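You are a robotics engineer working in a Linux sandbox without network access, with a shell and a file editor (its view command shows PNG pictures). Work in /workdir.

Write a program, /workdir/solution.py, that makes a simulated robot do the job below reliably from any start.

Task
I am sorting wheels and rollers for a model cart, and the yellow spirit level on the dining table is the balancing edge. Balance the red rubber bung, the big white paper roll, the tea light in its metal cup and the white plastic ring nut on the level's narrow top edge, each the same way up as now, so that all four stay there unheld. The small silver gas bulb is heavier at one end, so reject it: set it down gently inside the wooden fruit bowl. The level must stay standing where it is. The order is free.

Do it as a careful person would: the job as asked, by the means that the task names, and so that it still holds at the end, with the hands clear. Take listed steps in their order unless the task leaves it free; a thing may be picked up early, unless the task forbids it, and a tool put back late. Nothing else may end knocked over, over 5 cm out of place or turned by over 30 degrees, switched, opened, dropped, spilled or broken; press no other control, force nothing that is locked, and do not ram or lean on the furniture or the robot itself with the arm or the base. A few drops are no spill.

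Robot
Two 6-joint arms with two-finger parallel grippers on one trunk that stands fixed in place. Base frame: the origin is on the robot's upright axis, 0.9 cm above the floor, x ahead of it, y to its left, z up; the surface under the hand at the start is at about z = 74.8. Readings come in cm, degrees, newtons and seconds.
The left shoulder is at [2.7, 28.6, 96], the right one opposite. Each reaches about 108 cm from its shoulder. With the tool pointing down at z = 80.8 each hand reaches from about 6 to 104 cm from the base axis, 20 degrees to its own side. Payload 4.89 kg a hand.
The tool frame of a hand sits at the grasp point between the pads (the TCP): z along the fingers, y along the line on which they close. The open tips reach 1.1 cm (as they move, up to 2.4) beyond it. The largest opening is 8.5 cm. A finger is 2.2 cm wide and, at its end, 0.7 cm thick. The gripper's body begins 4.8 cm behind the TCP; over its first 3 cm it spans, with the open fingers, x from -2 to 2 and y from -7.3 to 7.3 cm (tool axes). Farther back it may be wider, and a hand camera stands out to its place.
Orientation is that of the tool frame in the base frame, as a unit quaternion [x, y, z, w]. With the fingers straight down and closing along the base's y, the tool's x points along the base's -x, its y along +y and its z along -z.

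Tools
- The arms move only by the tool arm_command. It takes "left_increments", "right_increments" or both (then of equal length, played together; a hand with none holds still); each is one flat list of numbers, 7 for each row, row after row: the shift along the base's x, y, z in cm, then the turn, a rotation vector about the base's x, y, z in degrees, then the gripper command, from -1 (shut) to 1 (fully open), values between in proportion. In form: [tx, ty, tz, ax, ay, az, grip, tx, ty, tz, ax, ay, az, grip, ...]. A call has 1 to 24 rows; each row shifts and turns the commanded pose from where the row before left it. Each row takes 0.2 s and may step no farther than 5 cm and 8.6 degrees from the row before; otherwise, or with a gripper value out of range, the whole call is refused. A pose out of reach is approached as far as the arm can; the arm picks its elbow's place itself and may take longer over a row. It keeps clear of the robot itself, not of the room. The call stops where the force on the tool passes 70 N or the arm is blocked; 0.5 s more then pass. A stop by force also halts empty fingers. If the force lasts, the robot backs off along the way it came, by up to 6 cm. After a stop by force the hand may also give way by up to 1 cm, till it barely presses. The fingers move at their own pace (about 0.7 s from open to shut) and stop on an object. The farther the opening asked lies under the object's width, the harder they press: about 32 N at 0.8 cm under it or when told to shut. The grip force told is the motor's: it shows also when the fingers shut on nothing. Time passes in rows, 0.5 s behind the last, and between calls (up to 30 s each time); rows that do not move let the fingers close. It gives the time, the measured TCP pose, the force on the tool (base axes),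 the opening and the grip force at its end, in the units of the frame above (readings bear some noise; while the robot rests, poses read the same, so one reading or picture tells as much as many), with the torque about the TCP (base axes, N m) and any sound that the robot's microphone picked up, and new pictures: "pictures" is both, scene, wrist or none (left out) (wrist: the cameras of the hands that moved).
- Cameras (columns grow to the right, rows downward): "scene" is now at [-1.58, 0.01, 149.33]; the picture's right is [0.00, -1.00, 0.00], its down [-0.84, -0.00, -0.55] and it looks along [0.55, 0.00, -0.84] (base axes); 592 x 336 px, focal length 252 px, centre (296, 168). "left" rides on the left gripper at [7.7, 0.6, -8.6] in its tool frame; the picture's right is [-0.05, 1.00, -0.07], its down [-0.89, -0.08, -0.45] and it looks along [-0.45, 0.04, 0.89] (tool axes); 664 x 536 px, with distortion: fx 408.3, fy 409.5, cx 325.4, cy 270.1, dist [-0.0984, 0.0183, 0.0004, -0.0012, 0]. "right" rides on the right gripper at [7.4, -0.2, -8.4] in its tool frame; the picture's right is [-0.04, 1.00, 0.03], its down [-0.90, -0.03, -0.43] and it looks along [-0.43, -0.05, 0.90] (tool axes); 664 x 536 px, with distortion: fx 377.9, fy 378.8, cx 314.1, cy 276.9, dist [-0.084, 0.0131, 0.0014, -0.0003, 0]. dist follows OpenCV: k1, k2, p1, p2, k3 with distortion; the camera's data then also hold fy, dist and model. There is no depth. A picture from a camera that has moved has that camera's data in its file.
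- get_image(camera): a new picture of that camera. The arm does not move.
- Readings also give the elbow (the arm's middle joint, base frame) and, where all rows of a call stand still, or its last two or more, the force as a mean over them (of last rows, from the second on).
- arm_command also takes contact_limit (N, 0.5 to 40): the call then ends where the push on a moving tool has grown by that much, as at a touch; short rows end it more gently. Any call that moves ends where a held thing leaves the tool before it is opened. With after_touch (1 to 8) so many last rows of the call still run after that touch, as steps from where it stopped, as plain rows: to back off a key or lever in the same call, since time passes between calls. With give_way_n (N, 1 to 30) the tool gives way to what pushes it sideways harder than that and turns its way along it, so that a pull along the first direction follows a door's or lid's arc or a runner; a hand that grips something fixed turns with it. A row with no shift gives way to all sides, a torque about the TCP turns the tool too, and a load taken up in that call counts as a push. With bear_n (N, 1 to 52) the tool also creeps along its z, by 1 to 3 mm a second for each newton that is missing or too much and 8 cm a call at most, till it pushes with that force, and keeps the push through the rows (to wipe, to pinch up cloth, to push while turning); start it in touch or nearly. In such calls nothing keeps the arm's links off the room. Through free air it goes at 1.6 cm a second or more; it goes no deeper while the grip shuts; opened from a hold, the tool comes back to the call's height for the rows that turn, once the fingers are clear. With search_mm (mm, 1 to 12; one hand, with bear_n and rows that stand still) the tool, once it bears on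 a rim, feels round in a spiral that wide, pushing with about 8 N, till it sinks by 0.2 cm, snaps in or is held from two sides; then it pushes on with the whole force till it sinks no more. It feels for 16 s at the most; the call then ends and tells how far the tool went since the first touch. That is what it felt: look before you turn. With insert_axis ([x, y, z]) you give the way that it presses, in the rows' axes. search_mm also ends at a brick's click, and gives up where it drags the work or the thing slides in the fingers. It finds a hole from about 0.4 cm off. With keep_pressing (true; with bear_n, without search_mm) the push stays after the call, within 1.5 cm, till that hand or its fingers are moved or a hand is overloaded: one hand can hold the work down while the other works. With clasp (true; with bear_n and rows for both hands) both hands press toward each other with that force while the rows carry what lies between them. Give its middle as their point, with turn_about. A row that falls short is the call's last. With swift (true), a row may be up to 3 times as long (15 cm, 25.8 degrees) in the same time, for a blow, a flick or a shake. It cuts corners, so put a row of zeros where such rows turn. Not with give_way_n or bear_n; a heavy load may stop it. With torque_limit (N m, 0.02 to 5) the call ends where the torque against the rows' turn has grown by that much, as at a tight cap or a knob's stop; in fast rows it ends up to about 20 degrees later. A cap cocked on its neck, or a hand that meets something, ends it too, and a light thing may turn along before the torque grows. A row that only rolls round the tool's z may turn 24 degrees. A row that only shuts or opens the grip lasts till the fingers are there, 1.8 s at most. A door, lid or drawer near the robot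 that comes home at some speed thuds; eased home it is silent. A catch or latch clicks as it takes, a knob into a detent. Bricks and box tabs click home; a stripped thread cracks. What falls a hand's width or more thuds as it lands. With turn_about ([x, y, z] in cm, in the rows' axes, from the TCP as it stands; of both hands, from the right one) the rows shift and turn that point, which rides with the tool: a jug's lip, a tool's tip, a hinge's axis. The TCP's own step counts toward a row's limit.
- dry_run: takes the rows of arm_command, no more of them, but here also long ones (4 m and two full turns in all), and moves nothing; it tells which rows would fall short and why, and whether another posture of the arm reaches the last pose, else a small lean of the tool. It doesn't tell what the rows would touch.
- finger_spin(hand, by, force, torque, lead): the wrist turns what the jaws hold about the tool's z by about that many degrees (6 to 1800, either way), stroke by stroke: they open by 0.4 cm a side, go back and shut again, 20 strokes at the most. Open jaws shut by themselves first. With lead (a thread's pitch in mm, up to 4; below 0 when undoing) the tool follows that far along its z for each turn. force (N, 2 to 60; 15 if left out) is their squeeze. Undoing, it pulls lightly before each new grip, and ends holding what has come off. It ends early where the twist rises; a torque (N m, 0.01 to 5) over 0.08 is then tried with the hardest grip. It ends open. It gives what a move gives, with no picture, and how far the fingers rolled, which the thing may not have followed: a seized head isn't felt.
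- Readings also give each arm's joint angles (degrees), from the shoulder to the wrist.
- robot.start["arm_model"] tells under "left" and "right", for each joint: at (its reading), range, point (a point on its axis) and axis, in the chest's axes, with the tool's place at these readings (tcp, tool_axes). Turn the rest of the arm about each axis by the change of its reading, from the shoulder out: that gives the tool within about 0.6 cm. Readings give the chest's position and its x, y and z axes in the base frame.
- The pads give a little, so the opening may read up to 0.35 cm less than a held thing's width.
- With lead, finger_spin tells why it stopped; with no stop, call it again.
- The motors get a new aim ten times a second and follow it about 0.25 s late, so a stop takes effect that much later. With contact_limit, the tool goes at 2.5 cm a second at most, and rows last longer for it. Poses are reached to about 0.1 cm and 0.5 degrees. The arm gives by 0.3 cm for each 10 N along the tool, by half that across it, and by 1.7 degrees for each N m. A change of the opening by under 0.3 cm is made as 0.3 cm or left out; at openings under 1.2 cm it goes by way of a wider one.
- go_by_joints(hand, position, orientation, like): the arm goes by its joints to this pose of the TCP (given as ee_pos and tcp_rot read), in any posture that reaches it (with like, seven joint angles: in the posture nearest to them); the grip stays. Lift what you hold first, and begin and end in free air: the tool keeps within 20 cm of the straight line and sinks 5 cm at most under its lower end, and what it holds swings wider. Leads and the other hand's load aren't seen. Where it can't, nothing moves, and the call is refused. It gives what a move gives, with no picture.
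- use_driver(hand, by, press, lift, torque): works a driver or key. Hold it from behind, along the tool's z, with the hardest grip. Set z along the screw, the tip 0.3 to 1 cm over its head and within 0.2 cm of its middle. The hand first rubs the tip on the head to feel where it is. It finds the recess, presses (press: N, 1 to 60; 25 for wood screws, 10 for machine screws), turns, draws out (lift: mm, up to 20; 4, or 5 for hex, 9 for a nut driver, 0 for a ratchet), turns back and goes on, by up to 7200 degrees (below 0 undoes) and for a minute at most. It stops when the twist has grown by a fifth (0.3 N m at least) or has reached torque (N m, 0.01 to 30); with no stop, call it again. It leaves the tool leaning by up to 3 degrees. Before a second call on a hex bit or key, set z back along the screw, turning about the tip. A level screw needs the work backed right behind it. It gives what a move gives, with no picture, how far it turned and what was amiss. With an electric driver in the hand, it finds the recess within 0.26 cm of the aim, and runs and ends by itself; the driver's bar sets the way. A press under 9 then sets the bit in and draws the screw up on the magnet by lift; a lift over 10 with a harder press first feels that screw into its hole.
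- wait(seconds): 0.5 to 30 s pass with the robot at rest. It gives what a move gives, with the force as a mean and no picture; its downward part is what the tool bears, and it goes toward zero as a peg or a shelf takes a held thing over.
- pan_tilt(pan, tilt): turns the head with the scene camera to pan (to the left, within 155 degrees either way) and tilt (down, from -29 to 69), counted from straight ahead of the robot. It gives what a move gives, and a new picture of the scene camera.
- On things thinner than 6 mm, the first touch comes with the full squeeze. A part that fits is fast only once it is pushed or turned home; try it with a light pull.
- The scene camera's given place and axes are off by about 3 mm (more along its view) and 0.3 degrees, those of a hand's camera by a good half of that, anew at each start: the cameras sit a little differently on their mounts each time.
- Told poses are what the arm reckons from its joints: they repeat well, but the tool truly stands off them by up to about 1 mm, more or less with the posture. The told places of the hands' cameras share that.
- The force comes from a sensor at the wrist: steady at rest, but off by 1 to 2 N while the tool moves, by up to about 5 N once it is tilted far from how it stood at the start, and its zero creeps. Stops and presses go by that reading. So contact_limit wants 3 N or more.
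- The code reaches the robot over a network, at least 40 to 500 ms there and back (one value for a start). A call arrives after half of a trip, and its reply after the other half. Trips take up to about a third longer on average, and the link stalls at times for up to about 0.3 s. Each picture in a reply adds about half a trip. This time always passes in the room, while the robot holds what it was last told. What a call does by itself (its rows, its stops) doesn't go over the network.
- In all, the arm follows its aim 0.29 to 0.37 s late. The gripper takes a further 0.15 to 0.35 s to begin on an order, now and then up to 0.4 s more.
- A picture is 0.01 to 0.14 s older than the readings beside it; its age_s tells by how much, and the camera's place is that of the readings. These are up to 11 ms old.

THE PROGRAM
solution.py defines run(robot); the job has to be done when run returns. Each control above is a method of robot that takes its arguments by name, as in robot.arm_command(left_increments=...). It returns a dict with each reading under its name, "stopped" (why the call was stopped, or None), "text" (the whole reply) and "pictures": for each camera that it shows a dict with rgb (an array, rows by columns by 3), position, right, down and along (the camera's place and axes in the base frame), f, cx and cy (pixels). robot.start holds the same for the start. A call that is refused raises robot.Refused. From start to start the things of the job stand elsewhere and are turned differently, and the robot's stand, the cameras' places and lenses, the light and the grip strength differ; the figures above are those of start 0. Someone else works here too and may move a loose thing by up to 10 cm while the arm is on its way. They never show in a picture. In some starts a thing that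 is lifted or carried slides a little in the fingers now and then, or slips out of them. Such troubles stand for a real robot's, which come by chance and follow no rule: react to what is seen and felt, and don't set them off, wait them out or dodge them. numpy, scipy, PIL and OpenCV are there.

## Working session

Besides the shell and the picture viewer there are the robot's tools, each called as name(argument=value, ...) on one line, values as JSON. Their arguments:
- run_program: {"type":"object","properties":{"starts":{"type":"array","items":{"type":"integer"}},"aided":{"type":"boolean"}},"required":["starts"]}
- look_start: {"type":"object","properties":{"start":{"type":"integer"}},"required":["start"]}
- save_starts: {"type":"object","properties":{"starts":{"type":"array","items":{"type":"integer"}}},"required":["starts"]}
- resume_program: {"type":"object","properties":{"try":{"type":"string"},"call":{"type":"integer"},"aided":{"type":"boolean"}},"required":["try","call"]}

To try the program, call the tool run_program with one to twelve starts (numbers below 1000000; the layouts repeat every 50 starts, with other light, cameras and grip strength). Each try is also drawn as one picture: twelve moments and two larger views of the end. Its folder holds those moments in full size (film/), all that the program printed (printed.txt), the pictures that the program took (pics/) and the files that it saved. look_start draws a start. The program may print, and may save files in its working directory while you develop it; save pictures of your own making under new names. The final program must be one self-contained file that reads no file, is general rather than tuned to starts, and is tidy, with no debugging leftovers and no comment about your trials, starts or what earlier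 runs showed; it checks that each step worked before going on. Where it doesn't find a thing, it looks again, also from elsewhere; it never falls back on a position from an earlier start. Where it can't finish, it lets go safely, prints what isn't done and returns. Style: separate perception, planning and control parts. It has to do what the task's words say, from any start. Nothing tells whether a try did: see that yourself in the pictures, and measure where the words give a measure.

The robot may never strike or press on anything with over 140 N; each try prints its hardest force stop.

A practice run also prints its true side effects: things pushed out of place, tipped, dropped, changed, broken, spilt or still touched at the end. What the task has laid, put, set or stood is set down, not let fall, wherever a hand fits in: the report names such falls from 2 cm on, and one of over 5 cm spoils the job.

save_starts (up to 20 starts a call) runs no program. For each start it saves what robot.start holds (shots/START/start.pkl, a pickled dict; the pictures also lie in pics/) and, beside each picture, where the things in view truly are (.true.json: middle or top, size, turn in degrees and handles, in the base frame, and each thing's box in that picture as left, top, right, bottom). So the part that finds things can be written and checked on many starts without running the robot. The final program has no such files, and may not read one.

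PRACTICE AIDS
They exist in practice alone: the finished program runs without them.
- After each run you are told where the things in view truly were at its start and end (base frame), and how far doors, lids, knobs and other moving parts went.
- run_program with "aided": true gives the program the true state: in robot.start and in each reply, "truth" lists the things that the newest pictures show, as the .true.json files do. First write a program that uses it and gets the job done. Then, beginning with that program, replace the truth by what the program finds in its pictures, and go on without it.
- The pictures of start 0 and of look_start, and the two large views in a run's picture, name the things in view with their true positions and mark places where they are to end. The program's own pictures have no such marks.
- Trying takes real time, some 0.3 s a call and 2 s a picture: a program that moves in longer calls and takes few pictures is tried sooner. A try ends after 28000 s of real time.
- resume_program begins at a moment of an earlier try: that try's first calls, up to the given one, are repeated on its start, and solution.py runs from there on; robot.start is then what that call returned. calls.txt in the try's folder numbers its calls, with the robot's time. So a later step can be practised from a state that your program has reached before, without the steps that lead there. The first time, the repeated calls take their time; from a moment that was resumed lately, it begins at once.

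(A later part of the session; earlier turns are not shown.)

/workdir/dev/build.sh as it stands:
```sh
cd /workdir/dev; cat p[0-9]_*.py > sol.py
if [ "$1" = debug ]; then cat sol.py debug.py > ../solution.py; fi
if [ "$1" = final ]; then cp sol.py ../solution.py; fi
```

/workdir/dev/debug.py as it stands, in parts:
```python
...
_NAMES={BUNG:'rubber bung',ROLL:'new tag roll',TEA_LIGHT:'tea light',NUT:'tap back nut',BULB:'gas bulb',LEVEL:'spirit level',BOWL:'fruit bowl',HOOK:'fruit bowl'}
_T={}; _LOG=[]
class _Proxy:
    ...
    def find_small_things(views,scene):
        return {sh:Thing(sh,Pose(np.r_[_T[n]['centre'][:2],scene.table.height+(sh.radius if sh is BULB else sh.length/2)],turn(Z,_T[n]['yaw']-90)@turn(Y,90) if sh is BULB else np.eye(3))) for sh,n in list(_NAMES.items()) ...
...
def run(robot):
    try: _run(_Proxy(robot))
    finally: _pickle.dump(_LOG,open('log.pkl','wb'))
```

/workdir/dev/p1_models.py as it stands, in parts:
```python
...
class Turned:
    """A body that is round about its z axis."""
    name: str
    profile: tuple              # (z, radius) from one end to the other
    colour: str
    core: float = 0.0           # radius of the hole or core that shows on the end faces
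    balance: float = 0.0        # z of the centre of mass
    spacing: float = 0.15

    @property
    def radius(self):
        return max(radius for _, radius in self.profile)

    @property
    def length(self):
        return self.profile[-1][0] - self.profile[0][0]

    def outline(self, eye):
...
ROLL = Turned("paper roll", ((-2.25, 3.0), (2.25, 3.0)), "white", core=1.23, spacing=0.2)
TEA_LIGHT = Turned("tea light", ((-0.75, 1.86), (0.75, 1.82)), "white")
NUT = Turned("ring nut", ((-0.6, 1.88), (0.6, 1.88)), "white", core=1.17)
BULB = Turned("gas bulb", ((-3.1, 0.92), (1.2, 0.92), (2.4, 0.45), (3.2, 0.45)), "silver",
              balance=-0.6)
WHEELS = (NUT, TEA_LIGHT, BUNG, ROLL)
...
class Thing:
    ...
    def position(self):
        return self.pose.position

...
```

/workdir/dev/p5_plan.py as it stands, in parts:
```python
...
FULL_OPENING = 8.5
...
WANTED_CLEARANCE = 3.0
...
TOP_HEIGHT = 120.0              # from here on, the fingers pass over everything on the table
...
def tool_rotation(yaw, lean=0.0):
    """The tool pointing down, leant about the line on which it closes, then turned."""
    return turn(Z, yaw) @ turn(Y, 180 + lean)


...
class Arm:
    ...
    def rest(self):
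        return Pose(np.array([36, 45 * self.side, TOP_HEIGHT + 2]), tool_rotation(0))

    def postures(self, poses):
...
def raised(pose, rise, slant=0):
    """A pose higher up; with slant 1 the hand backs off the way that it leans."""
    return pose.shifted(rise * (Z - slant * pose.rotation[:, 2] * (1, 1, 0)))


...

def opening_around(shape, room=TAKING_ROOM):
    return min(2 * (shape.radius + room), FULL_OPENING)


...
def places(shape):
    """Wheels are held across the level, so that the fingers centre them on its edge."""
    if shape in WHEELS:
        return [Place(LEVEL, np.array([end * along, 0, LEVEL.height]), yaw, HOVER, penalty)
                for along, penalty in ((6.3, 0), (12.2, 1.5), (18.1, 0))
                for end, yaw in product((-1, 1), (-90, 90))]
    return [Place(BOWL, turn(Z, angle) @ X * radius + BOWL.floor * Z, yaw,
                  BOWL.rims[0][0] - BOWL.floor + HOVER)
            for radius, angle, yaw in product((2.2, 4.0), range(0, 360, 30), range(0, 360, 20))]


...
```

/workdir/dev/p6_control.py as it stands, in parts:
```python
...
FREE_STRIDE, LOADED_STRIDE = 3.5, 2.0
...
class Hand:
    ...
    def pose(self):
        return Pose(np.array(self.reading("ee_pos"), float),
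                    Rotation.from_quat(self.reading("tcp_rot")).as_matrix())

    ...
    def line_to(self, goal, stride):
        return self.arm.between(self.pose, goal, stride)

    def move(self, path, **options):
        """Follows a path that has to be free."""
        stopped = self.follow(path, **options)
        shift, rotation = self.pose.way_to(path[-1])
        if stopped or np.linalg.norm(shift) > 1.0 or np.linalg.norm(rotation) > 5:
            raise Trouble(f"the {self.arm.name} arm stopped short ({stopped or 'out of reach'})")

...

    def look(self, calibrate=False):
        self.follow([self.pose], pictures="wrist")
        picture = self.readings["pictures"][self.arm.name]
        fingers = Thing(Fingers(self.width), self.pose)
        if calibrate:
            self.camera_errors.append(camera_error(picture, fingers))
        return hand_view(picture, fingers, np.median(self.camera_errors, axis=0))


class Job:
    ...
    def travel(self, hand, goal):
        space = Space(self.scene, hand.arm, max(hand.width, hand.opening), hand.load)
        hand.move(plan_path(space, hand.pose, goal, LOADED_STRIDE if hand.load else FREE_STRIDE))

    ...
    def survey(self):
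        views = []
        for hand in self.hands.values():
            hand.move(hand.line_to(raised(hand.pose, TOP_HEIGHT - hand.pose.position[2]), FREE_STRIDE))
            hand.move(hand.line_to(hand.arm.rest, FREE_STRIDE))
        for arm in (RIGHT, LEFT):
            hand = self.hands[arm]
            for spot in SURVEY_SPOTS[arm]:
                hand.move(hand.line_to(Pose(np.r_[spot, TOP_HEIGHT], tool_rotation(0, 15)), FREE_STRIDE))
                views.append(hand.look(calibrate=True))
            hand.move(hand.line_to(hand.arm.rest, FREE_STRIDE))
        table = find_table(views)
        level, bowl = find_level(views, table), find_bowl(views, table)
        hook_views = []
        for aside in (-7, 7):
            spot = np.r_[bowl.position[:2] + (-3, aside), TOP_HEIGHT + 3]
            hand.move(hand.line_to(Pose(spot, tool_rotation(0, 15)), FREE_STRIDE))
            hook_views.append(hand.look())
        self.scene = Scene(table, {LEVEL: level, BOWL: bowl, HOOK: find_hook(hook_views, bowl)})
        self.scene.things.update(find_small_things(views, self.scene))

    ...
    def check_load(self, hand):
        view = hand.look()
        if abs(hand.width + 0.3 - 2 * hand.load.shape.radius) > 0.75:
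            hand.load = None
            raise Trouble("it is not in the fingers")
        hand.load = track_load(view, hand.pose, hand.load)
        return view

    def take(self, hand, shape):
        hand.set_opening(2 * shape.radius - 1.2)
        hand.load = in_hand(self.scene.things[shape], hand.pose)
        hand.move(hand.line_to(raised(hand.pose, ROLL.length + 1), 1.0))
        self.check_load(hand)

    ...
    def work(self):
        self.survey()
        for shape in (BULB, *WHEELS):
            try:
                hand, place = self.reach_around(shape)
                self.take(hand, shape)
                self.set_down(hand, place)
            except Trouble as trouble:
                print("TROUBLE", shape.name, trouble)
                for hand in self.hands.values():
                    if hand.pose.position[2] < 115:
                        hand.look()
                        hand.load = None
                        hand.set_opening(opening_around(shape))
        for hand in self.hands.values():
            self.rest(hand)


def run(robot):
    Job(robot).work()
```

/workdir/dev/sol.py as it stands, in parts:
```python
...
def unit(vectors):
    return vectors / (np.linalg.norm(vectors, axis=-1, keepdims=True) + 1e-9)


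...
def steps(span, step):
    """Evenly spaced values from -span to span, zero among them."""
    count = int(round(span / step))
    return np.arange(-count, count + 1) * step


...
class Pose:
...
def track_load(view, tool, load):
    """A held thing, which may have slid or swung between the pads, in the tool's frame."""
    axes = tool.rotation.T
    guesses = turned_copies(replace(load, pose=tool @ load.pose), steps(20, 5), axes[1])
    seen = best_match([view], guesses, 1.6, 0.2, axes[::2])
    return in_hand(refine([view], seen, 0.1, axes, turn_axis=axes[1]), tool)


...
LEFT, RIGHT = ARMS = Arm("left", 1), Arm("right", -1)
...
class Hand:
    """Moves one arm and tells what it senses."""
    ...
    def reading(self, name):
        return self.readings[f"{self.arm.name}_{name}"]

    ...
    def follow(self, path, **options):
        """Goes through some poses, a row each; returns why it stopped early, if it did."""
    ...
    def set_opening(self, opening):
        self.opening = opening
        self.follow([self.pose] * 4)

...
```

resume_program(try="005_start1", call=60, aided=true)

```text
start 1: the program ran to its end; ended at 259 s after 82 calls; force stops 0; side effects: gas bulb was dropped, not set down; gas bulb was let fall 9 cm into its place; picture: runs/007_start1/film.png
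truly, at the start (base frame, cm): rubber bung middle [40.6, 13.1, 77.0], turned -6.0 degrees; spirit level middle [73.2, -27.5, 78.2], turned 87.0 degrees; new tag roll middle [62.1, -7.2, 77.9], turned -10.0 degrees; tea light middle [46.8, -12.1, 76.4], turned -40.0 degrees; tap back nut middle [54.3, -33.3, 76.2], turned 85.0 degrees; gas bulb middle [61.1, 8.6, 76.5], turned 115.0 degrees; fruit bowl top [72.8, 32.3, 76.8], turned -40.0 degrees; fruit bowl middle [72.8, 32.3, 94.0], turned -40.0 degrees; lip balm middle [92.8, -47.1, 77.1], turned -100.0 degrees; comb middle [92.2, 7.4, 75.9], turned -73.0 degrees
truly, at the end (base frame, cm): rubber bung middle [40.6, 13.1, 77.0], turned -6.0 degrees; spirit level middle [73.2, -27.5, 78.2], turned 87.0 degrees; new tag roll middle [62.1, -7.2, 77.9], turned -10.0 degrees; tea light middle [46.9, -11.9, 76.4], turned -40.0 degrees; tap back nut middle [55.3, -38.9, 76.2], turned 88.0 degrees; fruit bowl top [72.8, 32.3, 76.8], turned -40.0 degrees
4.2 (4.65, 0.1) 1.9 [(4.23, 0.0), (4.23, 0.1), (4.23, 0.0), (4.23, 0.1)]
4.1 (4.65, 0.0) 1.7 [(4.11, 0.1), (4.11, 0.0), (4.11, 0.1), (4.11, 0.0)]
4.0 (4.65, 0.0) 1.6 [(4.05, 0.0), (4.05, 0.0), (4.05, 0.1), (4.05, 0.0)]
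3.9 (4.65, 0.1) 1.9 [(3.93, 0.0), (3.93, 0.1), (3.93, 0.0), (3.93, 0.1)]
3.86 (4.65, 0.0) 1.7 [(3.84, 0.1), (3.84, 0.1), (3.84, 0.1), (3.84, 0.1)]
3.82 (4.65, 0.0) 1.9 [(3.84, 0.0), (3.84, 0.0), (3.84, 0.0), (3.84, 0.1)]
3.8 (4.65, 0.0) 1.7 [(3.84, 0.1), (3.84, 0.1), (3.84, 0.1), (3.84, 0.1)]
3.78 (4.59, 0.1) 1.9 [(3.84, 0.0), (3.84, 0.1), (3.84, 0.1), (3.84, 0.0)]
3.76 (4.59, 0.2) 1.9 [(3.75, 0.4), (3.75, 0.9), (3.75, 0.0), (3.75, 0.4)]
3.74 (4.65, 0.0) 1.7 [(3.75, 0.1), (3.75, 0.3), (3.75, 0.2), (3.75, 0.3)]
3.72 (4.65, 0.1) 1.9 [(3.75, 0.1), (3.75, 0.4), (3.75, 0.1), (3.75, 0.1)]
3.7 (4.65, 0.2) 1.9 [(3.75, 0.1), (3.75, 0.0), (3.75, 0.0), (3.75, 0.0)]
3.68 (4.65, 0.1) 1.9 [(3.75, 1.6), (3.75, 2.4), (3.75, 2.0), (3.75, 2.2)]
3.66 (4.59, 0.0) 1.9 [(3.75, 0.8), (3.75, 1.2), (3.75, 0.3), (3.75, 1.2)]
(3.75, 0.7) [{'name': 'tea light', 'centre': [46.8, -11.9, 77.8], 'size': [3.8, 3.8, 1.5], 'yaw': -40.0, 'tilt': 0, 'foot_top_z': [77.1, 78.6]}]
(3.75, 0.4)
(3.75, 0.4)
(3.75, 1.0)
(3.75, 0.5)
(3.75, 0.5) [{'name': 'tea light', 'centre': [46.9, -11.9, 77.9], 'size': [3.8, 3.8, 1.5], 'yaw': -40.0, 'tilt': 0, 'foot_top_z': [77.1, 78.7]}]
None (3.75, 1.0) [ 46.7  -11.88  78.21] [-0.6, -0.9, 1.0]
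```

```bash
cd /workdir/dev; cat sol.py > ../solution.py; cat >> ../solution.py <<'E'

def run(robot):
    h=Hand(robot,RIGHT); h.camera_errors=[np.zeros(3)]; h.opening=6.1
    def st(): return (h.width,h.reading('gripper_force'))
    for w in np.arange(3.72,3.50,-.015):
        h.set_opening(4.3); b=st(); t=h.readings['time_s']; h.set_opening(w); a=[st()]; t=h.readings['time_s']-t
        for k in range(4): h.follow([h.pose]); a.append(st())
        print(round(w,3),b,round(t,1),a)
        if a[-1][0]<3.6 and a[-1][1]<.3: break
    print(h.readings['text'])
E
```

```text
(no output)
```

resume_program(try="005_start1", call=60, aided=true)

```text
start 1: the program ran to its end; ended at 237 s after 90 calls; force stops 0; side effects: tea light is still touched; gas bulb was dropped, not set down; gas bulb was let fall 9 cm into its place; picture: runs/008_start1/film.png
truly, at the start (base frame, cm): rubber bung middle [40.6, 13.1, 77.0], turned -6.0 degrees; spirit level middle [73.2, -27.5, 78.2], turned 87.0 degrees; new tag roll middle [62.1, -7.2, 77.9], turned -10.0 degrees; tea light middle [46.8, -12.1, 76.4], turned -40.0 degrees; tap back nut middle [54.3, -33.3, 76.2], turned 85.0 degrees; gas bulb middle [61.1, 8.6, 76.5], turned 115.0 degrees; fruit bowl top [72.8, 32.3, 76.8], turned -40.0 degrees; fruit bowl middle [72.8, 32.3, 94.0], turned -40.0 degrees; lip balm middle [92.8, -47.1, 77.1], turned -100.0 degrees; comb middle [92.2, 7.4, 75.9], turned -73.0 degrees
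truly, at the end (base frame, cm): rubber bung middle [40.6, 13.1, 77.0], turned -6.0 degrees; spirit level middle [73.2, -27.5, 78.2], turned 87.0 degrees; new tag roll middle [62.1, -7.2, 77.9], turned -10.0 degrees; tea light middle [46.8, -11.9, 76.4], turned -40.0 degrees; tap back nut middle [55.3, -38.9, 76.2], turned 88.0 degrees; fruit bowl top [72.8, 32.3, 76.8], turned -40.0 degrees
3.72 (4.32, 0.1) 1.9 [(3.75, 0.7), (3.75, 0.3), (3.75, 0.6), (3.75, 0.2), (3.75, 0.6)]
3.705 (4.32, 0.1) 1.7 [(3.75, 0.1), (3.75, 0.7), (3.75, 0.3), (3.75, 0.4), (3.75, 0.4)]
3.69 (4.35, 0.0) 1.9 [(3.75, 0.3), (3.75, 0.3), (3.75, 0.2), (3.75, 0.1), (3.75, 0.4)]
3.675 (4.35, 0.0) 1.9 [(3.72, 2.2), (3.72, 1.8), (3.72, 1.5), (3.72, 1.8), (3.72, 1.7)]
3.66 (4.32, 0.1) 1.9 [(3.75, 0.8), (3.75, 0.9), (3.75, 0.7), (3.75, 0.8), (3.75, 0.5)]
3.645 (4.32, 0.0) 1.9 [(3.72, 2.1), (3.72, 2.1), (3.72, 2.6), (3.72, 2.7), (3.72, 2.8)]
3.63 (4.32, 0.0) 1.6 [(3.72, 3.3), (3.72, 2.8), (3.72, 3.0), (3.72, 2.3), (3.72, 2.8)]
3.615 (4.29, 0.1) 1.9 [(3.72, 2.6), (3.72, 3.0), (3.72, 3.3), (3.72, 2.8), (3.72, 2.6)]
3.6 (4.29, 0.0) 2.0 [(3.72, 3.4), (3.72, 3.6), (3.72, 3.4), (3.72, 3.7), (3.72, 3.2)]
3.585 (4.29, 0.1) 1.7 [(3.72, 2.8), (3.72, 3.1), (3.72, 3.5), (3.72, 3.4), (3.72, 3.4)]
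3.57 (4.29, 0.1) 1.7 [(3.72, 3.1), (3.72, 3.9), (3.72, 3.5), (3.72, 3.7), (3.72, 3.5)]
3.555 (4.29, 0.0) 1.8 [(3.72, 3.8), (3.72, 2.3), (3.72, 3.8), (3.72, 3.6), (3.72, 3.3)]
3.54 (4.29, 0.1) 1.9 [(3.72, 4.1), (3.72, 3.7), (3.72, 3.9), (3.72, 4.5), (3.72, 4.1)]
3.525 (4.29, 0.1) 1.9 [(3.72, 4.2), (3.72, 4.1), (3.72, 4.2), (3.72, 4.1), (3.72, 3.8)]
3.51 (4.29, 0.1) 1.9 [(3.72, 6.2), (3.72, 6.8), (3.72, 6.5), (3.72, 6.6), (3.72, 5.8)]
time_s: 237.1
left_ee_pos: [35.97, 44.99, 121.95]
left_tcp_rot: [0.001, 1.0, -0.001, 0.0]
left_force: [0.2, 0.0, -0.2]
left_mean force: [0.31, -0.12, -0.11]
left_moment: [0.01, 0.04, -0.01]
left_grip_width: 3.21
left_gripper_force: 0.1
left_joint angles: [-32.2, -28.2, 0.0, 99.3, 71.0, 89.9, -32.3]
left_elbow: [-10.61, 30.72, 133.51]
right_ee_pos: [46.66, -11.89, 78.33]
right_tcp_rot: [0.001, 1.0, -0.001, -0.001]
right_force: [-0.2, -0.8, 0.1]
right_mean force: [-0.11, -0.86, 0.08]
right_moment: [0.1, -0.02, 0.01]
right_grip_width: 3.72
right_gripper_force: 5.8
right_joint angles: [21.2, 23.4, 0.0, 122.5, 145.8, 90.0, 21.3]
right_elbow: [21.48, -35.31, 135.01]
right joints allow a turn about the tool's z of: [150.0, -190.0]
chest position: [0.0, -0.0, 96.0]
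chest axes: [[1.0, 0.0, 0.0], [0.0, 1.0, 0.0], [0.0, 0.0, 1.0]]
head pan, tilt: [-9.7, 51.4]
```

```bash
cd /workdir/dev; cat sol.py > ../solution.py; cat >> ../solution.py <<'E'

def run(robot):
    h=Hand(robot,RIGHT); h.camera_errors=[np.zeros(3)]; h.opening=6.1
    def st(): return (h.width,h.reading('gripper_force'))
    h.set_opening(4.4)
    for w in np.arange(3.65,3.0,-.035):
        h.set_opening(4.05); b=st(); t=h.readings['time_s']; h.set_opening(w); a=[st()]; t=h.readings['time_s']-t
        for k in range(2): h.follow([h.pose]); a.append(st())
        print(round(w,3),b,round(t,1),a)
        if a[-1][0]<3.55: break
E
```

```text
(no output)
```

resume_program(try="005_start1", call=60, aided=true)

```text
start 1: the program ran to its end; ended at 226 s after 73 calls; force stops 0; side effects: tea light is still touched; gas bulb was dropped, not set down; gas bulb was let fall 9 cm into its place; picture: runs/009_start1/film.png
truly, at the start (base frame, cm): rubber bung middle [40.6, 13.1, 77.0], turned -6.0 degrees; spirit level middle [73.2, -27.5, 78.2], turned 87.0 degrees; new tag roll middle [62.1, -7.2, 77.9], turned -10.0 degrees; tea light middle [46.8, -12.1, 76.4], turned -40.0 degrees; tap back nut middle [54.3, -33.3, 76.2], turned 85.0 degrees; gas bulb middle [61.1, 8.6, 76.5], turned 115.0 degrees; fruit bowl top [72.8, 32.3, 76.8], turned -40.0 degrees; fruit bowl middle [72.8, 32.3, 94.0], turned -40.0 degrees; lip balm middle [92.8, -47.1, 77.1], turned -100.0 degrees; comb middle [92.2, 7.4, 75.9], turned -73.0 degrees
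truly, at the end (base frame, cm): rubber bung middle [40.6, 13.1, 77.0], turned -6.0 degrees; spirit level middle [73.2, -27.5, 78.2], turned 87.0 degrees; new tag roll middle [62.1, -7.2, 77.9], turned -10.0 degrees; tea light middle [46.8, -11.9, 76.4], turned -40.0 degrees; tap back nut middle [55.3, -38.9, 76.2], turned 88.0 degrees; fruit bowl top [72.8, 32.3, 76.8], turned -40.0 degrees
3.65 (4.05, 0.0) 1.5 [(3.72, 2.3), (3.72, 2.6), (3.72, 2.2)]
3.615 (4.08, 0.0) 1.7 [(3.72, 2.7), (3.72, 2.9), (3.72, 3.5)]
3.58 (4.08, 0.0) 1.9 [(3.72, 3.4), (3.72, 3.4), (3.72, 3.2)]
3.545 (4.08, 0.1) 1.9 [(3.72, 3.6), (3.72, 3.1), (3.72, 3.4)]
3.51 (4.08, 0.1) 1.9 [(3.72, 5.8), (3.72, 5.9), (3.72, 5.5)]
3.475 (4.05, 0.1) 1.9 [(3.72, 6.3), (3.72, 6.2), (3.72, 6.0)]
3.44 (4.05, 0.0) 1.9 [(3.72, 6.9), (3.72, 6.7), (3.72, 6.8)]
3.405 (4.05, 0.2) 1.9 [(3.72, 7.2), (3.72, 6.7), (3.72, 6.8)]
3.37 (4.05, 0.1) 1.7 [(3.72, 9.6), (3.72, 9.5), (3.72, 9.6)]
3.335 (4.05, 0.1) 1.9 [(3.72, 10.2), (3.72, 9.7), (3.72, 10.2)]
3.3 (3.99, 0.0) 1.8 [(3.69, 13.2), (3.69, 12.6), (3.69, 13.1)]
3.265 (4.08, 0.0) 2.1 [(3.69, 13.1), (3.69, 13.1), (3.69, 13.1)]
3.23 (4.08, 0.1) 1.7 [(3.69, 13.1), (3.69, 13.4), (3.69, 13.7)]
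3.195 (4.08, 0.2) 1.9 [(3.69, 13.2), (3.69, 13.6), (3.69, 13.0)]
3.16 (4.08, 0.1) 1.8 [(3.6, 15.0), (3.6, 14.6), (3.6, 14.6)]
3.125 (4.08, 0.0) 2.1 [(3.6, 14.5), (3.6, 14.2), (3.6, 14.5)]
3.09 (4.08, 0.0) 1.9 [(3.57, 15.3), (3.57, 15.6), (3.57, 15.5)]
3.055 (4.05, 0.0) 1.9 [(3.51, 16.1), (3.51, 15.1), (3.51, 15.4)]
```

```bash
cd /workdir/dev; python - <<'E'
s=open('p1_models.py').read()
s=s.replace('''    spacing: float = 0.15

''','''    squeeze: float = 15.0       # newtons that hold it without harm
    spacing: float = 0.15

''').replace('(0.75, 1.82)), "white")','(0.75, 1.82)), "white", squeeze=4.0)')
open('p1_models.py','w').write(s)
s=open('p5_plan.py').read()
s=s.replace("product((-1, 1), (-90, 90))","product((-1, 1), (0, 180))")
s=s.replace('''def opening_around''','''def viewing_pose(arm, eye, target):
    """A pose within reach in which the hand's camera looks from about the eye at a target."""
    camera, sight = np.array([7.7, 0, -8.6]), np.array([-0.3, 0, 0.95])
    poses = []
    for yaw in sorted(steps(150, 30), key=abs):
        tilt, _ = Rotation.align_vectors(unit(target - eye), tool_rotation(yaw) @ sight)
        rotation = tilt.as_matrix() @ tool_rotation(yaw)
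        poses.append(Pose(eye - rotation @ camera, rotation))
    return poses[np.minimum(arm.postures(poses).slack, WANTED_CLEARANCE).argmax()]


def opening_around''')
open('p5_plan.py','w').write(s)
s=open('p6_control.py').read()
s=s.replace('''            spot = np.r_[bowl.position[:2] + (-3, aside), TOP_HEIGHT + 3]
            hand.move(hand.line_to(Pose(spot, tool_rotation(0, 15)), FREE_STRIDE))
''','''            eye = np.r_[bowl.position[:2] + (-6, aside), TOP_HEIGHT + 12]
            hand.move(hand.line_to(viewing_pose(hand.arm, eye, bowl.position + 22 * Z), FREE_STRIDE))
''')
s=s.replace('''    def look(self''','''    def grip(self, shape):
        """Shuts in short steps, as a long one ends in a hard squeeze, till the hold is firm."""
        for room in np.arange(0.7, -1.3, -0.32):
            self.set_opening(2 * shape.radius + room)
            print("   grip", round(self.opening, 2), self.width, self.reading("gripper_force"))
            if self.reading("gripper_force") > shape.squeeze:
                break

    def look(self''')
s=s.replace("        hand.set_opening(2 * shape.radius - 1.2)\n","        hand.grip(shape)\n        hand.look()\n")
s=s.replace("        hand.load = track_load(view, hand.pose, hand.load)","        track_load(view, hand.pose, hand.load)")
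s=s.replace("        for shape in (BULB, *WHEELS):\n            try:\n","        todo = [BULB, *WHEELS]\n        for shape in todo:\n            try:\n")
s=s.replace('''                        hand.set_opening(opening_around(shape))
''','''                        hand.set_opening(opening_around(shape))
                        self.travel(hand, raised(hand.pose, max(0, 97 - hand.pose.position[2])))
                        hand.look()
                print("NOW", _T[_NAMES[shape]])
                if todo.count(shape) < 3 and (shape is BULB or _T[_NAMES[shape]]["tilt"] < 10):
                    todo.append(shape)
                    self.scene.things[shape] = find_small_things([], self.scene)[shape]
''')
s=s.replace('''        for hand in self.hands.values():
            self.rest(hand)

''','''        for hand in self.hands.values():
            self.rest(hand)
            hand.opening = FULL_OPENING
        self.survey()

''')
open('p6_control.py','w').write(s)
s=open('debug.py').read()
s=s.replace('''    finally: _pickle.dump(_LOG,open('log.pkl','wb'))''','''    finally:
        _pickle.dump(_LOG,open('log.pkl','wb')); open('out.txt','w').write('\\n'.join(_OUT)+'\\n')''')
s=s.replace("_T={}; _LOG=[]","""_T={}; _LOG=[]; _OUT=[]; _print=print
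def print(*a):
    t=' '.join(map(str,a)); _OUT.append(t)
    if not t.startswith((' ','touch','NOW')): _print('[%d]'%(len(_LOG)-1),t[:160])""")
open('debug.py','w').write(s)
E
sh build.sh debug
```

```text
(no output)
```

run_program(starts=[0,2,3,4,5,6], aided=true)

```text
start 0: the program ran to its end; ended at 326 s after 164 calls; force stops 0; side effects: none; picture: runs/010_start0/film.png
truly, at the start (base frame, cm): rubber bung middle [47.0, 12.3, 76.2], turned 60.0 degrees; spirit level middle [75.6, -17.9, 77.4], turned -95.0 degrees; new tag roll middle [58.2, -7.9, 77.0], turned -50.0 degrees; tea light middle [70.8, -4.8, 75.5], turned 79.0 degrees; tap back nut middle [55.7, -59.4, 75.4], turned 172.0 degrees; gas bulb middle [67.7, 9.3, 75.7], turned -175.0 degrees; fruit bowl top [77.8, 35.5, 76.0], turned -78.0 degrees; fruit bowl middle [77.8, 35.5, 93.1], turned -78.0 degrees; comb middle [94.2, -3.2, 75.1], turned 14.0 degrees
truly, at the end (base frame, cm): rubber bung middle [76.1, -11.5, 81.4], turned 56.0 degrees; spirit level middle [75.6, -17.9, 77.4], turned -95.0 degrees; new tag roll middle [75.1, -24.2, 82.2], turned 10.0 degrees; tea light middle [77.0, 0.1, 80.7], turned 165.0 degrees; tap back nut middle [74.1, -35.9, 80.6], turned 168.0 degrees; gas bulb middle [72.5, 36.1, 76.9], turned -110.0 degrees; fruit bowl top [77.8, 35.5, 76.0], turned -78.0 degrees; fruit bowl middle [77.8, 35.5, 93.1], turned -78.0 degrees
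[115] TROUBLE paper roll the right arm stopped short (stopped in row 9 (right hand): the held thing left the tool; the commanded pose is now the measured one)

start 2: the program crashed; ended at 115 s after 48 calls; force stops 0; side effects: none; picture: runs/010_start2/film.png
truly, at the start (base frame, cm): rubber bung middle [36.5, -0.2, 76.9], turned -177.0 degrees; spirit level middle [67.0, -14.9, 78.1], turned -97.0 degrees; new tag roll middle [56.1, -34.4, 77.8], turned 133.0 degrees; tea light middle [41.5, -16.2, 76.3], turned 33.0 degrees; tap back nut middle [64.8, -43.2, 76.1], turned -11.0 degrees; gas bulb middle [39.7, 23.6, 76.4], turned -178.0 degrees; fruit bowl top [71.6, 33.5, 76.7], turned -59.0 degrees; fruit bowl middle [71.6, 33.5, 93.9], turned -59.0 degrees; comb middle [84.1, 9.9, 75.8], turned -59.0 degrees; lip balm middle [88.1, -38.4, 77.0], turned -48.0 degrees; memory stick middle [91.5, -42.3, 76.0], turned 17.0 degrees
truly, at the end (base frame, cm): rubber bung middle [36.5, -0.2, 76.9], turned -177.0 degrees; spirit level middle [67.0, -14.9, 78.1], turned -97.0 degrees; new tag roll middle [56.1, -34.4, 77.8], turned 133.0 degrees; tea light middle [41.5, -16.2, 76.3], turned 33.0 degrees; tap back nut middle [64.8, -43.2, 76.1], turned -11.0 degrees; gas bulb middle [68.1, 31.5, 77.6], turned 110.0 degrees; fruit bowl top [71.6, 33.5, 76.7], turned -59.0 degrees; fruit bowl middle [71.6, 33.5, 93.9], turned -59.0 degrees; comb middle [84.1, 9.9, 75.8], turned -59.0 degrees
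[46] TROUBLE ring nut there is no free way for the arm
Traceback (most recent call last):
  File "solution.py", line 1154, in work
    hand, place = self.reach_around(shape)
                  ~~~~~~~~~~~~~~~~~^^^^^^^
  File "solution.py", line 1097, in reach_around
    hand = self.free_hand(plan.arm)
  File "solution.py", line 1069, in free_hand
    self.rest(self.hands[RIGHT if arm is LEFT else LEFT])
    ~~~~~~~~~^^^^^^^^^^^^^^^^^^^^^^^^^^^^^^^^^^^^^^^^^^^^
  File "solution.py", line 1065, in rest
    self.travel(hand, hand.arm.rest)
    ~~~~~~~~~~~^^^^^^^^^^^^^^^^^^^^^
  File "solution.py", line 1061, in travel
    hand.move(plan_path(space, hand.pose, goal, LOADED_STRIDE if hand.load else FREE_STRIDE))
              ~~~~~~~~~^^^^^^^^^^^^^^^^^^^^^^^^^^^^^^^^^^^^^^^^^^^^^^^^^^^^^^^^^^^^^^^^^^^^^
  File "solution.py", line 861, in plan_path
    raise Trouble("there is no free way for the arm")
<run_path>.Trouble: there is no free way for the arm

During handling of the above exception, another exception occurred:

Traceback (most recent call last):
  File "solution.py", line 1234, in run
    try: _run(_Proxy(robot))
         ~~~~^^^^^^^^^^^^^^^
  File "solution.py", line 1177, in run
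    Job(robot).work()
    ~~~~~~~~~~~~~~~^^
  File "solution.py", line 1164, in work
    self.travel(hand, raised(hand.pose, max(0, 97 - hand.pose.position[2])))
    ~~~~~~~~~~~^^^^^^^^^^^^^^^^^^^^^^^^^^^^^^^^^^^^^^^^^^^^^^^^^^^^^^^^^^^^^
  File "solution.py", line 1061, in travel
    hand.move(plan_path(space, hand.pose, goal, LOADED_STRIDE if hand.load else FREE_STRIDE))
              ~~~~~~~~~^^^^^^^^^^^^^^^^^^^^^^^^^^^^^^^^^^^^^^^^^^^^^^^^^^^^^^^^^^^^^^^^^^^^^
  File "solution.py", line 861, in plan_path
    raise Trouble("there is no free way for the arm")
<run_path>.Trouble: there is no free way for the arm

start 3: the program ran to its end; ended at 306 s after 148 calls; force stops 0; side effects: none; picture: runs/010_start3/film.png
truly, at the start (base frame, cm): rubber bung middle [46.9, 13.0, 76.4], turned -74.0 degrees; spirit level middle [69.3, -13.5, 77.6], turned -93.0 degrees; new tag roll middle [59.2, 13.0, 77.3], turned 136.0 degrees; tea light middle [63.0, -32.6, 75.8], turned 129.0 degrees; tap back nut middle [58.8, -50.3, 75.6], turned -62.0 degrees; gas bulb middle [67.3, 15.9, 75.9], turned -6.0 degrees; fruit bowl top [71.1, 41.2, 76.2], turned -61.0 degrees; fruit bowl middle [71.1, 41.2, 93.4], turned -61.0 degrees; lip balm middle [97.1, -32.7, 76.5], turned -83.0 degrees; comb middle [88.1, 15.1, 75.3], turned -52.0 degrees
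truly, at the end (base frame, cm): rubber bung middle [70.1, 4.3, 81.6], turned -78.0 degrees; spirit level middle [69.3, -13.5, 77.6], turned -93.0 degrees; new tag roll middle [69.6, -7.5, 82.5], turned 133.0 degrees; tea light middle [68.9, -20.0, 81.0], turned -144.0 degrees; tap back nut middle [68.2, -31.7, 80.8], turned -65.0 degrees; gas bulb middle [67.1, 41.1, 77.1], turned 70.0 degrees; fruit bowl top [71.1, 41.2, 76.2], turned -61.0 degrees; fruit bowl middle [71.1, 41.2, 93.4], turned -61.0 degrees

start 4: the program crashed; ended at 102 s after 47 calls; force stops 0; side effects: none; picture: runs/010_start4/film.png
truly, at the start (base frame, cm): rubber bung middle [50.5, 19.7, 77.7], turned -43.0 degrees; spirit level middle [72.0, -12.6, 78.9], turned -95.0 degrees; new tag roll middle [61.4, -15.0, 78.5], turned 56.0 degrees; tea light middle [42.6, -16.2, 77.0], turned -2.0 degrees; tap back nut middle [46.8, -30.6, 76.9], turned -162.0 degrees; gas bulb middle [44.4, 28.7, 77.2], turned 158.0 degrees; fruit bowl top [73.9, 35.5, 77.5], turned -49.0 degrees; fruit bowl middle [73.9, 35.5, 94.6], turned -49.0 degrees; lip balm middle [89.7, -43.8, 77.8], turned -40.0 degrees
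truly, at the end (base frame, cm): rubber bung middle [50.5, 19.7, 77.7], turned -43.0 degrees; spirit level middle [72.0, -12.6, 78.9], turned -95.0 degrees; new tag roll middle [61.4, -15.0, 78.5], turned 56.0 degrees; tea light middle [42.6, -16.2, 77.0], turned -2.0 degrees; tap back nut middle [46.8, -30.6, 76.9], turned -162.0 degrees; gas bulb middle [69.9, 33.4, 78.3], turned 110.0 degrees; fruit bowl top [73.9, 35.5, 77.5], turned -49.0 degrees; fruit bowl middle [73.9, 35.5, 94.6], turned -49.0 degrees; comb middle [92.2, 5.6, 76.5], turned 10.0 degrees
[45] TROUBLE ring nut there is no free way for the arm
Traceback (most recent call last):
  File "solution.py", line 1154, in work
    hand, place = self.reach_around(shape)
                  ~~~~~~~~~~~~~~~~~^^^^^^^
  File "solution.py", line 1097, in reach_around
    hand = self.free_hand(plan.arm)
  File "solution.py", line 1069, in free_hand
    self.rest(self.hands[RIGHT if arm is LEFT else LEFT])
    ~~~~~~~~~^^^^^^^^^^^^^^^^^^^^^^^^^^^^^^^^^^^^^^^^^^^^
  File "solution.py", line 1065, in rest
    self.travel(hand, hand.arm.rest)
    ~~~~~~~~~~~^^^^^^^^^^^^^^^^^^^^^
  File "solution.py", line 1061, in travel
    hand.move(plan_path(space, hand.pose, goal, LOADED_STRIDE if hand.load else FREE_STRIDE))
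              ~~~~~~~~~^^^^^^^^^^^^^^^^^^^^^^^^^^^^^^^^^^^^^^^^^^^^^^^^^^^^^^^^^^^^^^^^^^^^^
  File "solution.py", line 861, in plan_path
    raise Trouble("there is no free way for the arm")
<run_path>.Trouble: there is no free way for the arm

During handling of the above exception, another exception occurred:

Traceback (most recent call last):
  File "solution.py", line 1234, in run
    try: _run(_Proxy(robot))
         ~~~~^^^^^^^^^^^^^^^
  File "solution.py", line 1177, in run
    Job(robot).work()
    ~~~~~~~~~~~~~~~^^
  File "solution.py", line 1164, in work
    self.travel(hand, raised(hand.pose, max(0, 97 - hand.pose.position[2])))
    ~~~~~~~~~~~^^^^^^^^^^^^^^^^^^^^^^^^^^^^^^^^^^^^^^^^^^^^^^^^^^^^^^^^^^^^^
  File "solution.py", line 1061, in travel
    hand.move(plan_path(space, hand.pose, goal, LOADED_STRIDE if hand.load else FREE_STRIDE))
              ~~~~~~~~~^^^^^^^^^^^^^^^^^^^^^^^^^^^^^^^^^^^^^^^^^^^^^^^^^^^^^^^^^^^^^^^^^^^^^
  File "solution.py", line 861, in plan_path
    raise Trouble("there is no free way for the arm")
<run_path>.Trouble: there is no free way for the arm

start 5: the program crashed; ended at 94 s after 47 calls; force stops 0; side effects: gas bulb was dropped, not set down; gas bulb was let fall 10 cm into its place; picture: runs/010_start5/film.png
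truly, at the start (base frame, cm): rubber bung middle [73.1, 10.2, 77.1], turned 131.0 degrees; spirit level middle [70.8, -21.0, 78.3], turned -96.0 degrees; new tag roll middle [59.9, -2.6, 78.0], turned 86.0 degrees; tea light middle [49.2, -41.6, 76.5], turned 45.0 degrees; tap back nut middle [37.7, -39.6, 76.3], turned 124.0 degrees; gas bulb middle [65.9, 9.7, 76.6], turned 167.0 degrees; fruit bowl top [77.5, 31.3, 76.9], turned -44.0 degrees; fruit bowl middle [77.5, 31.3, 94.1], turned -44.0 degrees
truly, at the end (base frame, cm): rubber bung middle [73.1, 10.2, 77.1], turned 131.0 degrees; spirit level middle [70.8, -21.0, 78.3], turned -96.0 degrees; new tag roll middle [59.9, -2.6, 78.0], turned 86.0 degrees; tea light middle [49.2, -41.6, 76.5], turned 45.0 degrees; tap back nut middle [37.7, -39.6, 76.3], turned 124.0 degrees; gas bulb middle [74.7, 30.2, 77.8], turned 6.0 degrees; fruit bowl top [77.6, 31.3, 76.9], turned -44.0 degrees; fruit bowl middle [77.6, 31.3, 94.1], turned -44.0 degrees; comb middle [93.2, 0.7, 76.0], turned 21.0 degrees
[45] TROUBLE ring nut there is no free way for the arm
Traceback (most recent call last):
  File "solution.py", line 1154, in work
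    hand, place = self.reach_around(shape)
                  ~~~~~~~~~~~~~~~~~^^^^^^^
  File "solution.py", line 1097, in reach_around
    hand = self.free_hand(plan.arm)
  File "solution.py", line 1069, in free_hand
    self.rest(self.hands[RIGHT if arm is LEFT else LEFT])
    ~~~~~~~~~^^^^^^^^^^^^^^^^^^^^^^^^^^^^^^^^^^^^^^^^^^^^
  File "solution.py", line 1065, in rest
    self.travel(hand, hand.arm.rest)
    ~~~~~~~~~~~^^^^^^^^^^^^^^^^^^^^^
  File "solution.py", line 1061, in travel
    hand.move(plan_path(space, hand.pose, goal, LOADED_STRIDE if hand.load else FREE_STRIDE))
              ~~~~~~~~~^^^^^^^^^^^^^^^^^^^^^^^^^^^^^^^^^^^^^^^^^^^^^^^^^^^^^^^^^^^^^^^^^^^^^
  File "solution.py", line 861, in plan_path
    raise Trouble("there is no free way for the arm")
<run_path>.Trouble: there is no free way for the arm

During handling of the above exception, another exception occurred:

Traceback (most recent call last):
  File "solution.py", line 1234, in run
    try: _run(_Proxy(robot))
         ~~~~^^^^^^^^^^^^^^^
  File "solution.py", line 1177, in run
    Job(robot).work()
    ~~~~~~~~~~~~~~~^^
  File "solution.py", line 1164, in work
    self.travel(hand, raised(hand.pose, max(0, 97 - hand.pose.position[2])))
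    ~~~~~~~~~~~^^^^^^^^^^^^^^^^^^^^^^^^^^^^^^^^^^^^^^^^^^^^^^^^^^^^^^^^^^^^^
  File "solution.py", line 1061, in travel
    hand.move(plan_path(space, hand.pose, goal, LOADED_STRIDE if hand.load else FREE_STRIDE))
              ~~~~~~~~~^^^^^^^^^^^^^^^^^^^^^^^^^^^^^^^^^^^^^^^^^^^^^^^^^^^^^^^^^^^^^^^^^^^^^
  File "solution.py", line 861, in plan_path
    raise Trouble("there is no free way for the arm")
<run_path>.Trouble: there is no free way for the arm

start 6: the program crashed; ended at 103 s after 47 calls; force stops 0; side effects: none; picture: runs/010_start6/film.png
truly, at the start (base frame, cm): rubber bung middle [61.8, 13.9, 76.3], turned -16.0 degrees; spirit level middle [69.8, -29.6, 77.5], turned -99.0 degrees; new tag roll middle [48.5, -5.7, 77.2], turned 37.0 degrees; tea light middle [40.2, -32.1, 75.7], turned -30.0 degrees; tap back nut middle [48.5, -25.3, 75.5], turned -123.0 degrees; gas bulb middle [66.6, 6.1, 75.8], turned -48.0 degrees; fruit bowl top [77.2, 36.1, 76.1], turned -46.0 degrees; fruit bowl middle [77.2, 36.1, 93.3], turned -46.0 degrees; lip balm middle [90.1, -43.9, 76.4], turned -73.0 degrees; comb middle [87.9, -0.2, 75.2], turned 23.0 degrees
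truly, at the end (base frame, cm): rubber bung middle [61.8, 13.9, 76.3], turned -16.0 degrees; spirit level middle [69.8, -29.6, 77.5], turned -99.0 degrees; new tag roll middle [48.5, -5.7, 77.2], turned 37.0 degrees; tea light middle [40.2, -32.1, 75.7], turned -30.0 degrees; tap back nut middle [48.5, -25.3, 75.5], turned -123.0 degrees; gas bulb middle [74.0, 34.1, 77.0], turned -70.0 degrees; fruit bowl top [77.2, 36.1, 76.1], turned -46.0 degrees; fruit bowl middle [77.2, 36.1, 93.3], turned -46.0 degrees; comb middle [87.9, -0.2, 75.2], turned 23.0 degrees
[45] TROUBLE ring nut there is no free way for the arm
Traceback (most recent call last):
  File "solution.py", line 1154, in work
    hand, place = self.reach_around(shape)
                  ~~~~~~~~~~~~~~~~~^^^^^^^
  File "solution.py", line 1097, in reach_around
    hand = self.free_hand(plan.arm)
  File "solution.py", line 1069, in free_hand
    self.rest(self.hands[RIGHT if arm is LEFT else LEFT])
    ~~~~~~~~~^^^^^^^^^^^^^^^^^^^^^^^^^^^^^^^^^^^^^^^^^^^^
  File "solution.py", line 1065, in rest
    self.travel(hand, hand.arm.rest)
    ~~~~~~~~~~~^^^^^^^^^^^^^^^^^^^^^
  File "solution.py", line 1061, in travel
    hand.move(plan_path(space, hand.pose, goal, LOADED_STRIDE if hand.load else FREE_STRIDE))
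              ~~~~~~~~~^^^^^^^^^^^^^^^^^^^^^^^^^^^^^^^^^^^^^^^^^^^^^^^^^^^^^^^^^^^^^^^^^^^^^
  File "solution.py", line 861, in plan_path
    raise Trouble("there is no free way for the arm")
<run_path>.Trouble: there is no free way for the arm

During handling of the above exception, another exception occurred:

Traceback (most recent call last):
  File "solution.py", line 1234, in run
    try: _run(_Proxy(robot))
         ~~~~^^^^^^^^^^^^^^^
  File "solution.py", line 1177, in run
    Job(robot).work()
    ~~~~~~~~~~~~~~~^^
  File "solution.py", line 1164, in work
    self.travel(hand, raised(hand.pose, max(0, 97 - hand.pose.position[2])))
    ~~~~~~~~~~~^^^^^^^^^^^^^^^^^^^^^^^^^^^^^^^^^^^^^^^^^^^^^^^^^^^^^^^^^^^^^
  File "solution.py", line 1061, in travel
    hand.move(plan_path(space, hand.pose, goal, LOADED_STRIDE if hand.load else FREE_STRIDE))
              ~~~~~~~~~^^^^^^^^^^^^^^^^^^^^^^^^^^^^^^^^^^^^^^^^^^^^^^^^^^^^^^^^^^^^^^^^^^^^^
  File "solution.py", line 861, in plan_path
    raise Trouble("there is no free way for the arm")
<run_path>.Trouble: there is no free way for the arm
```

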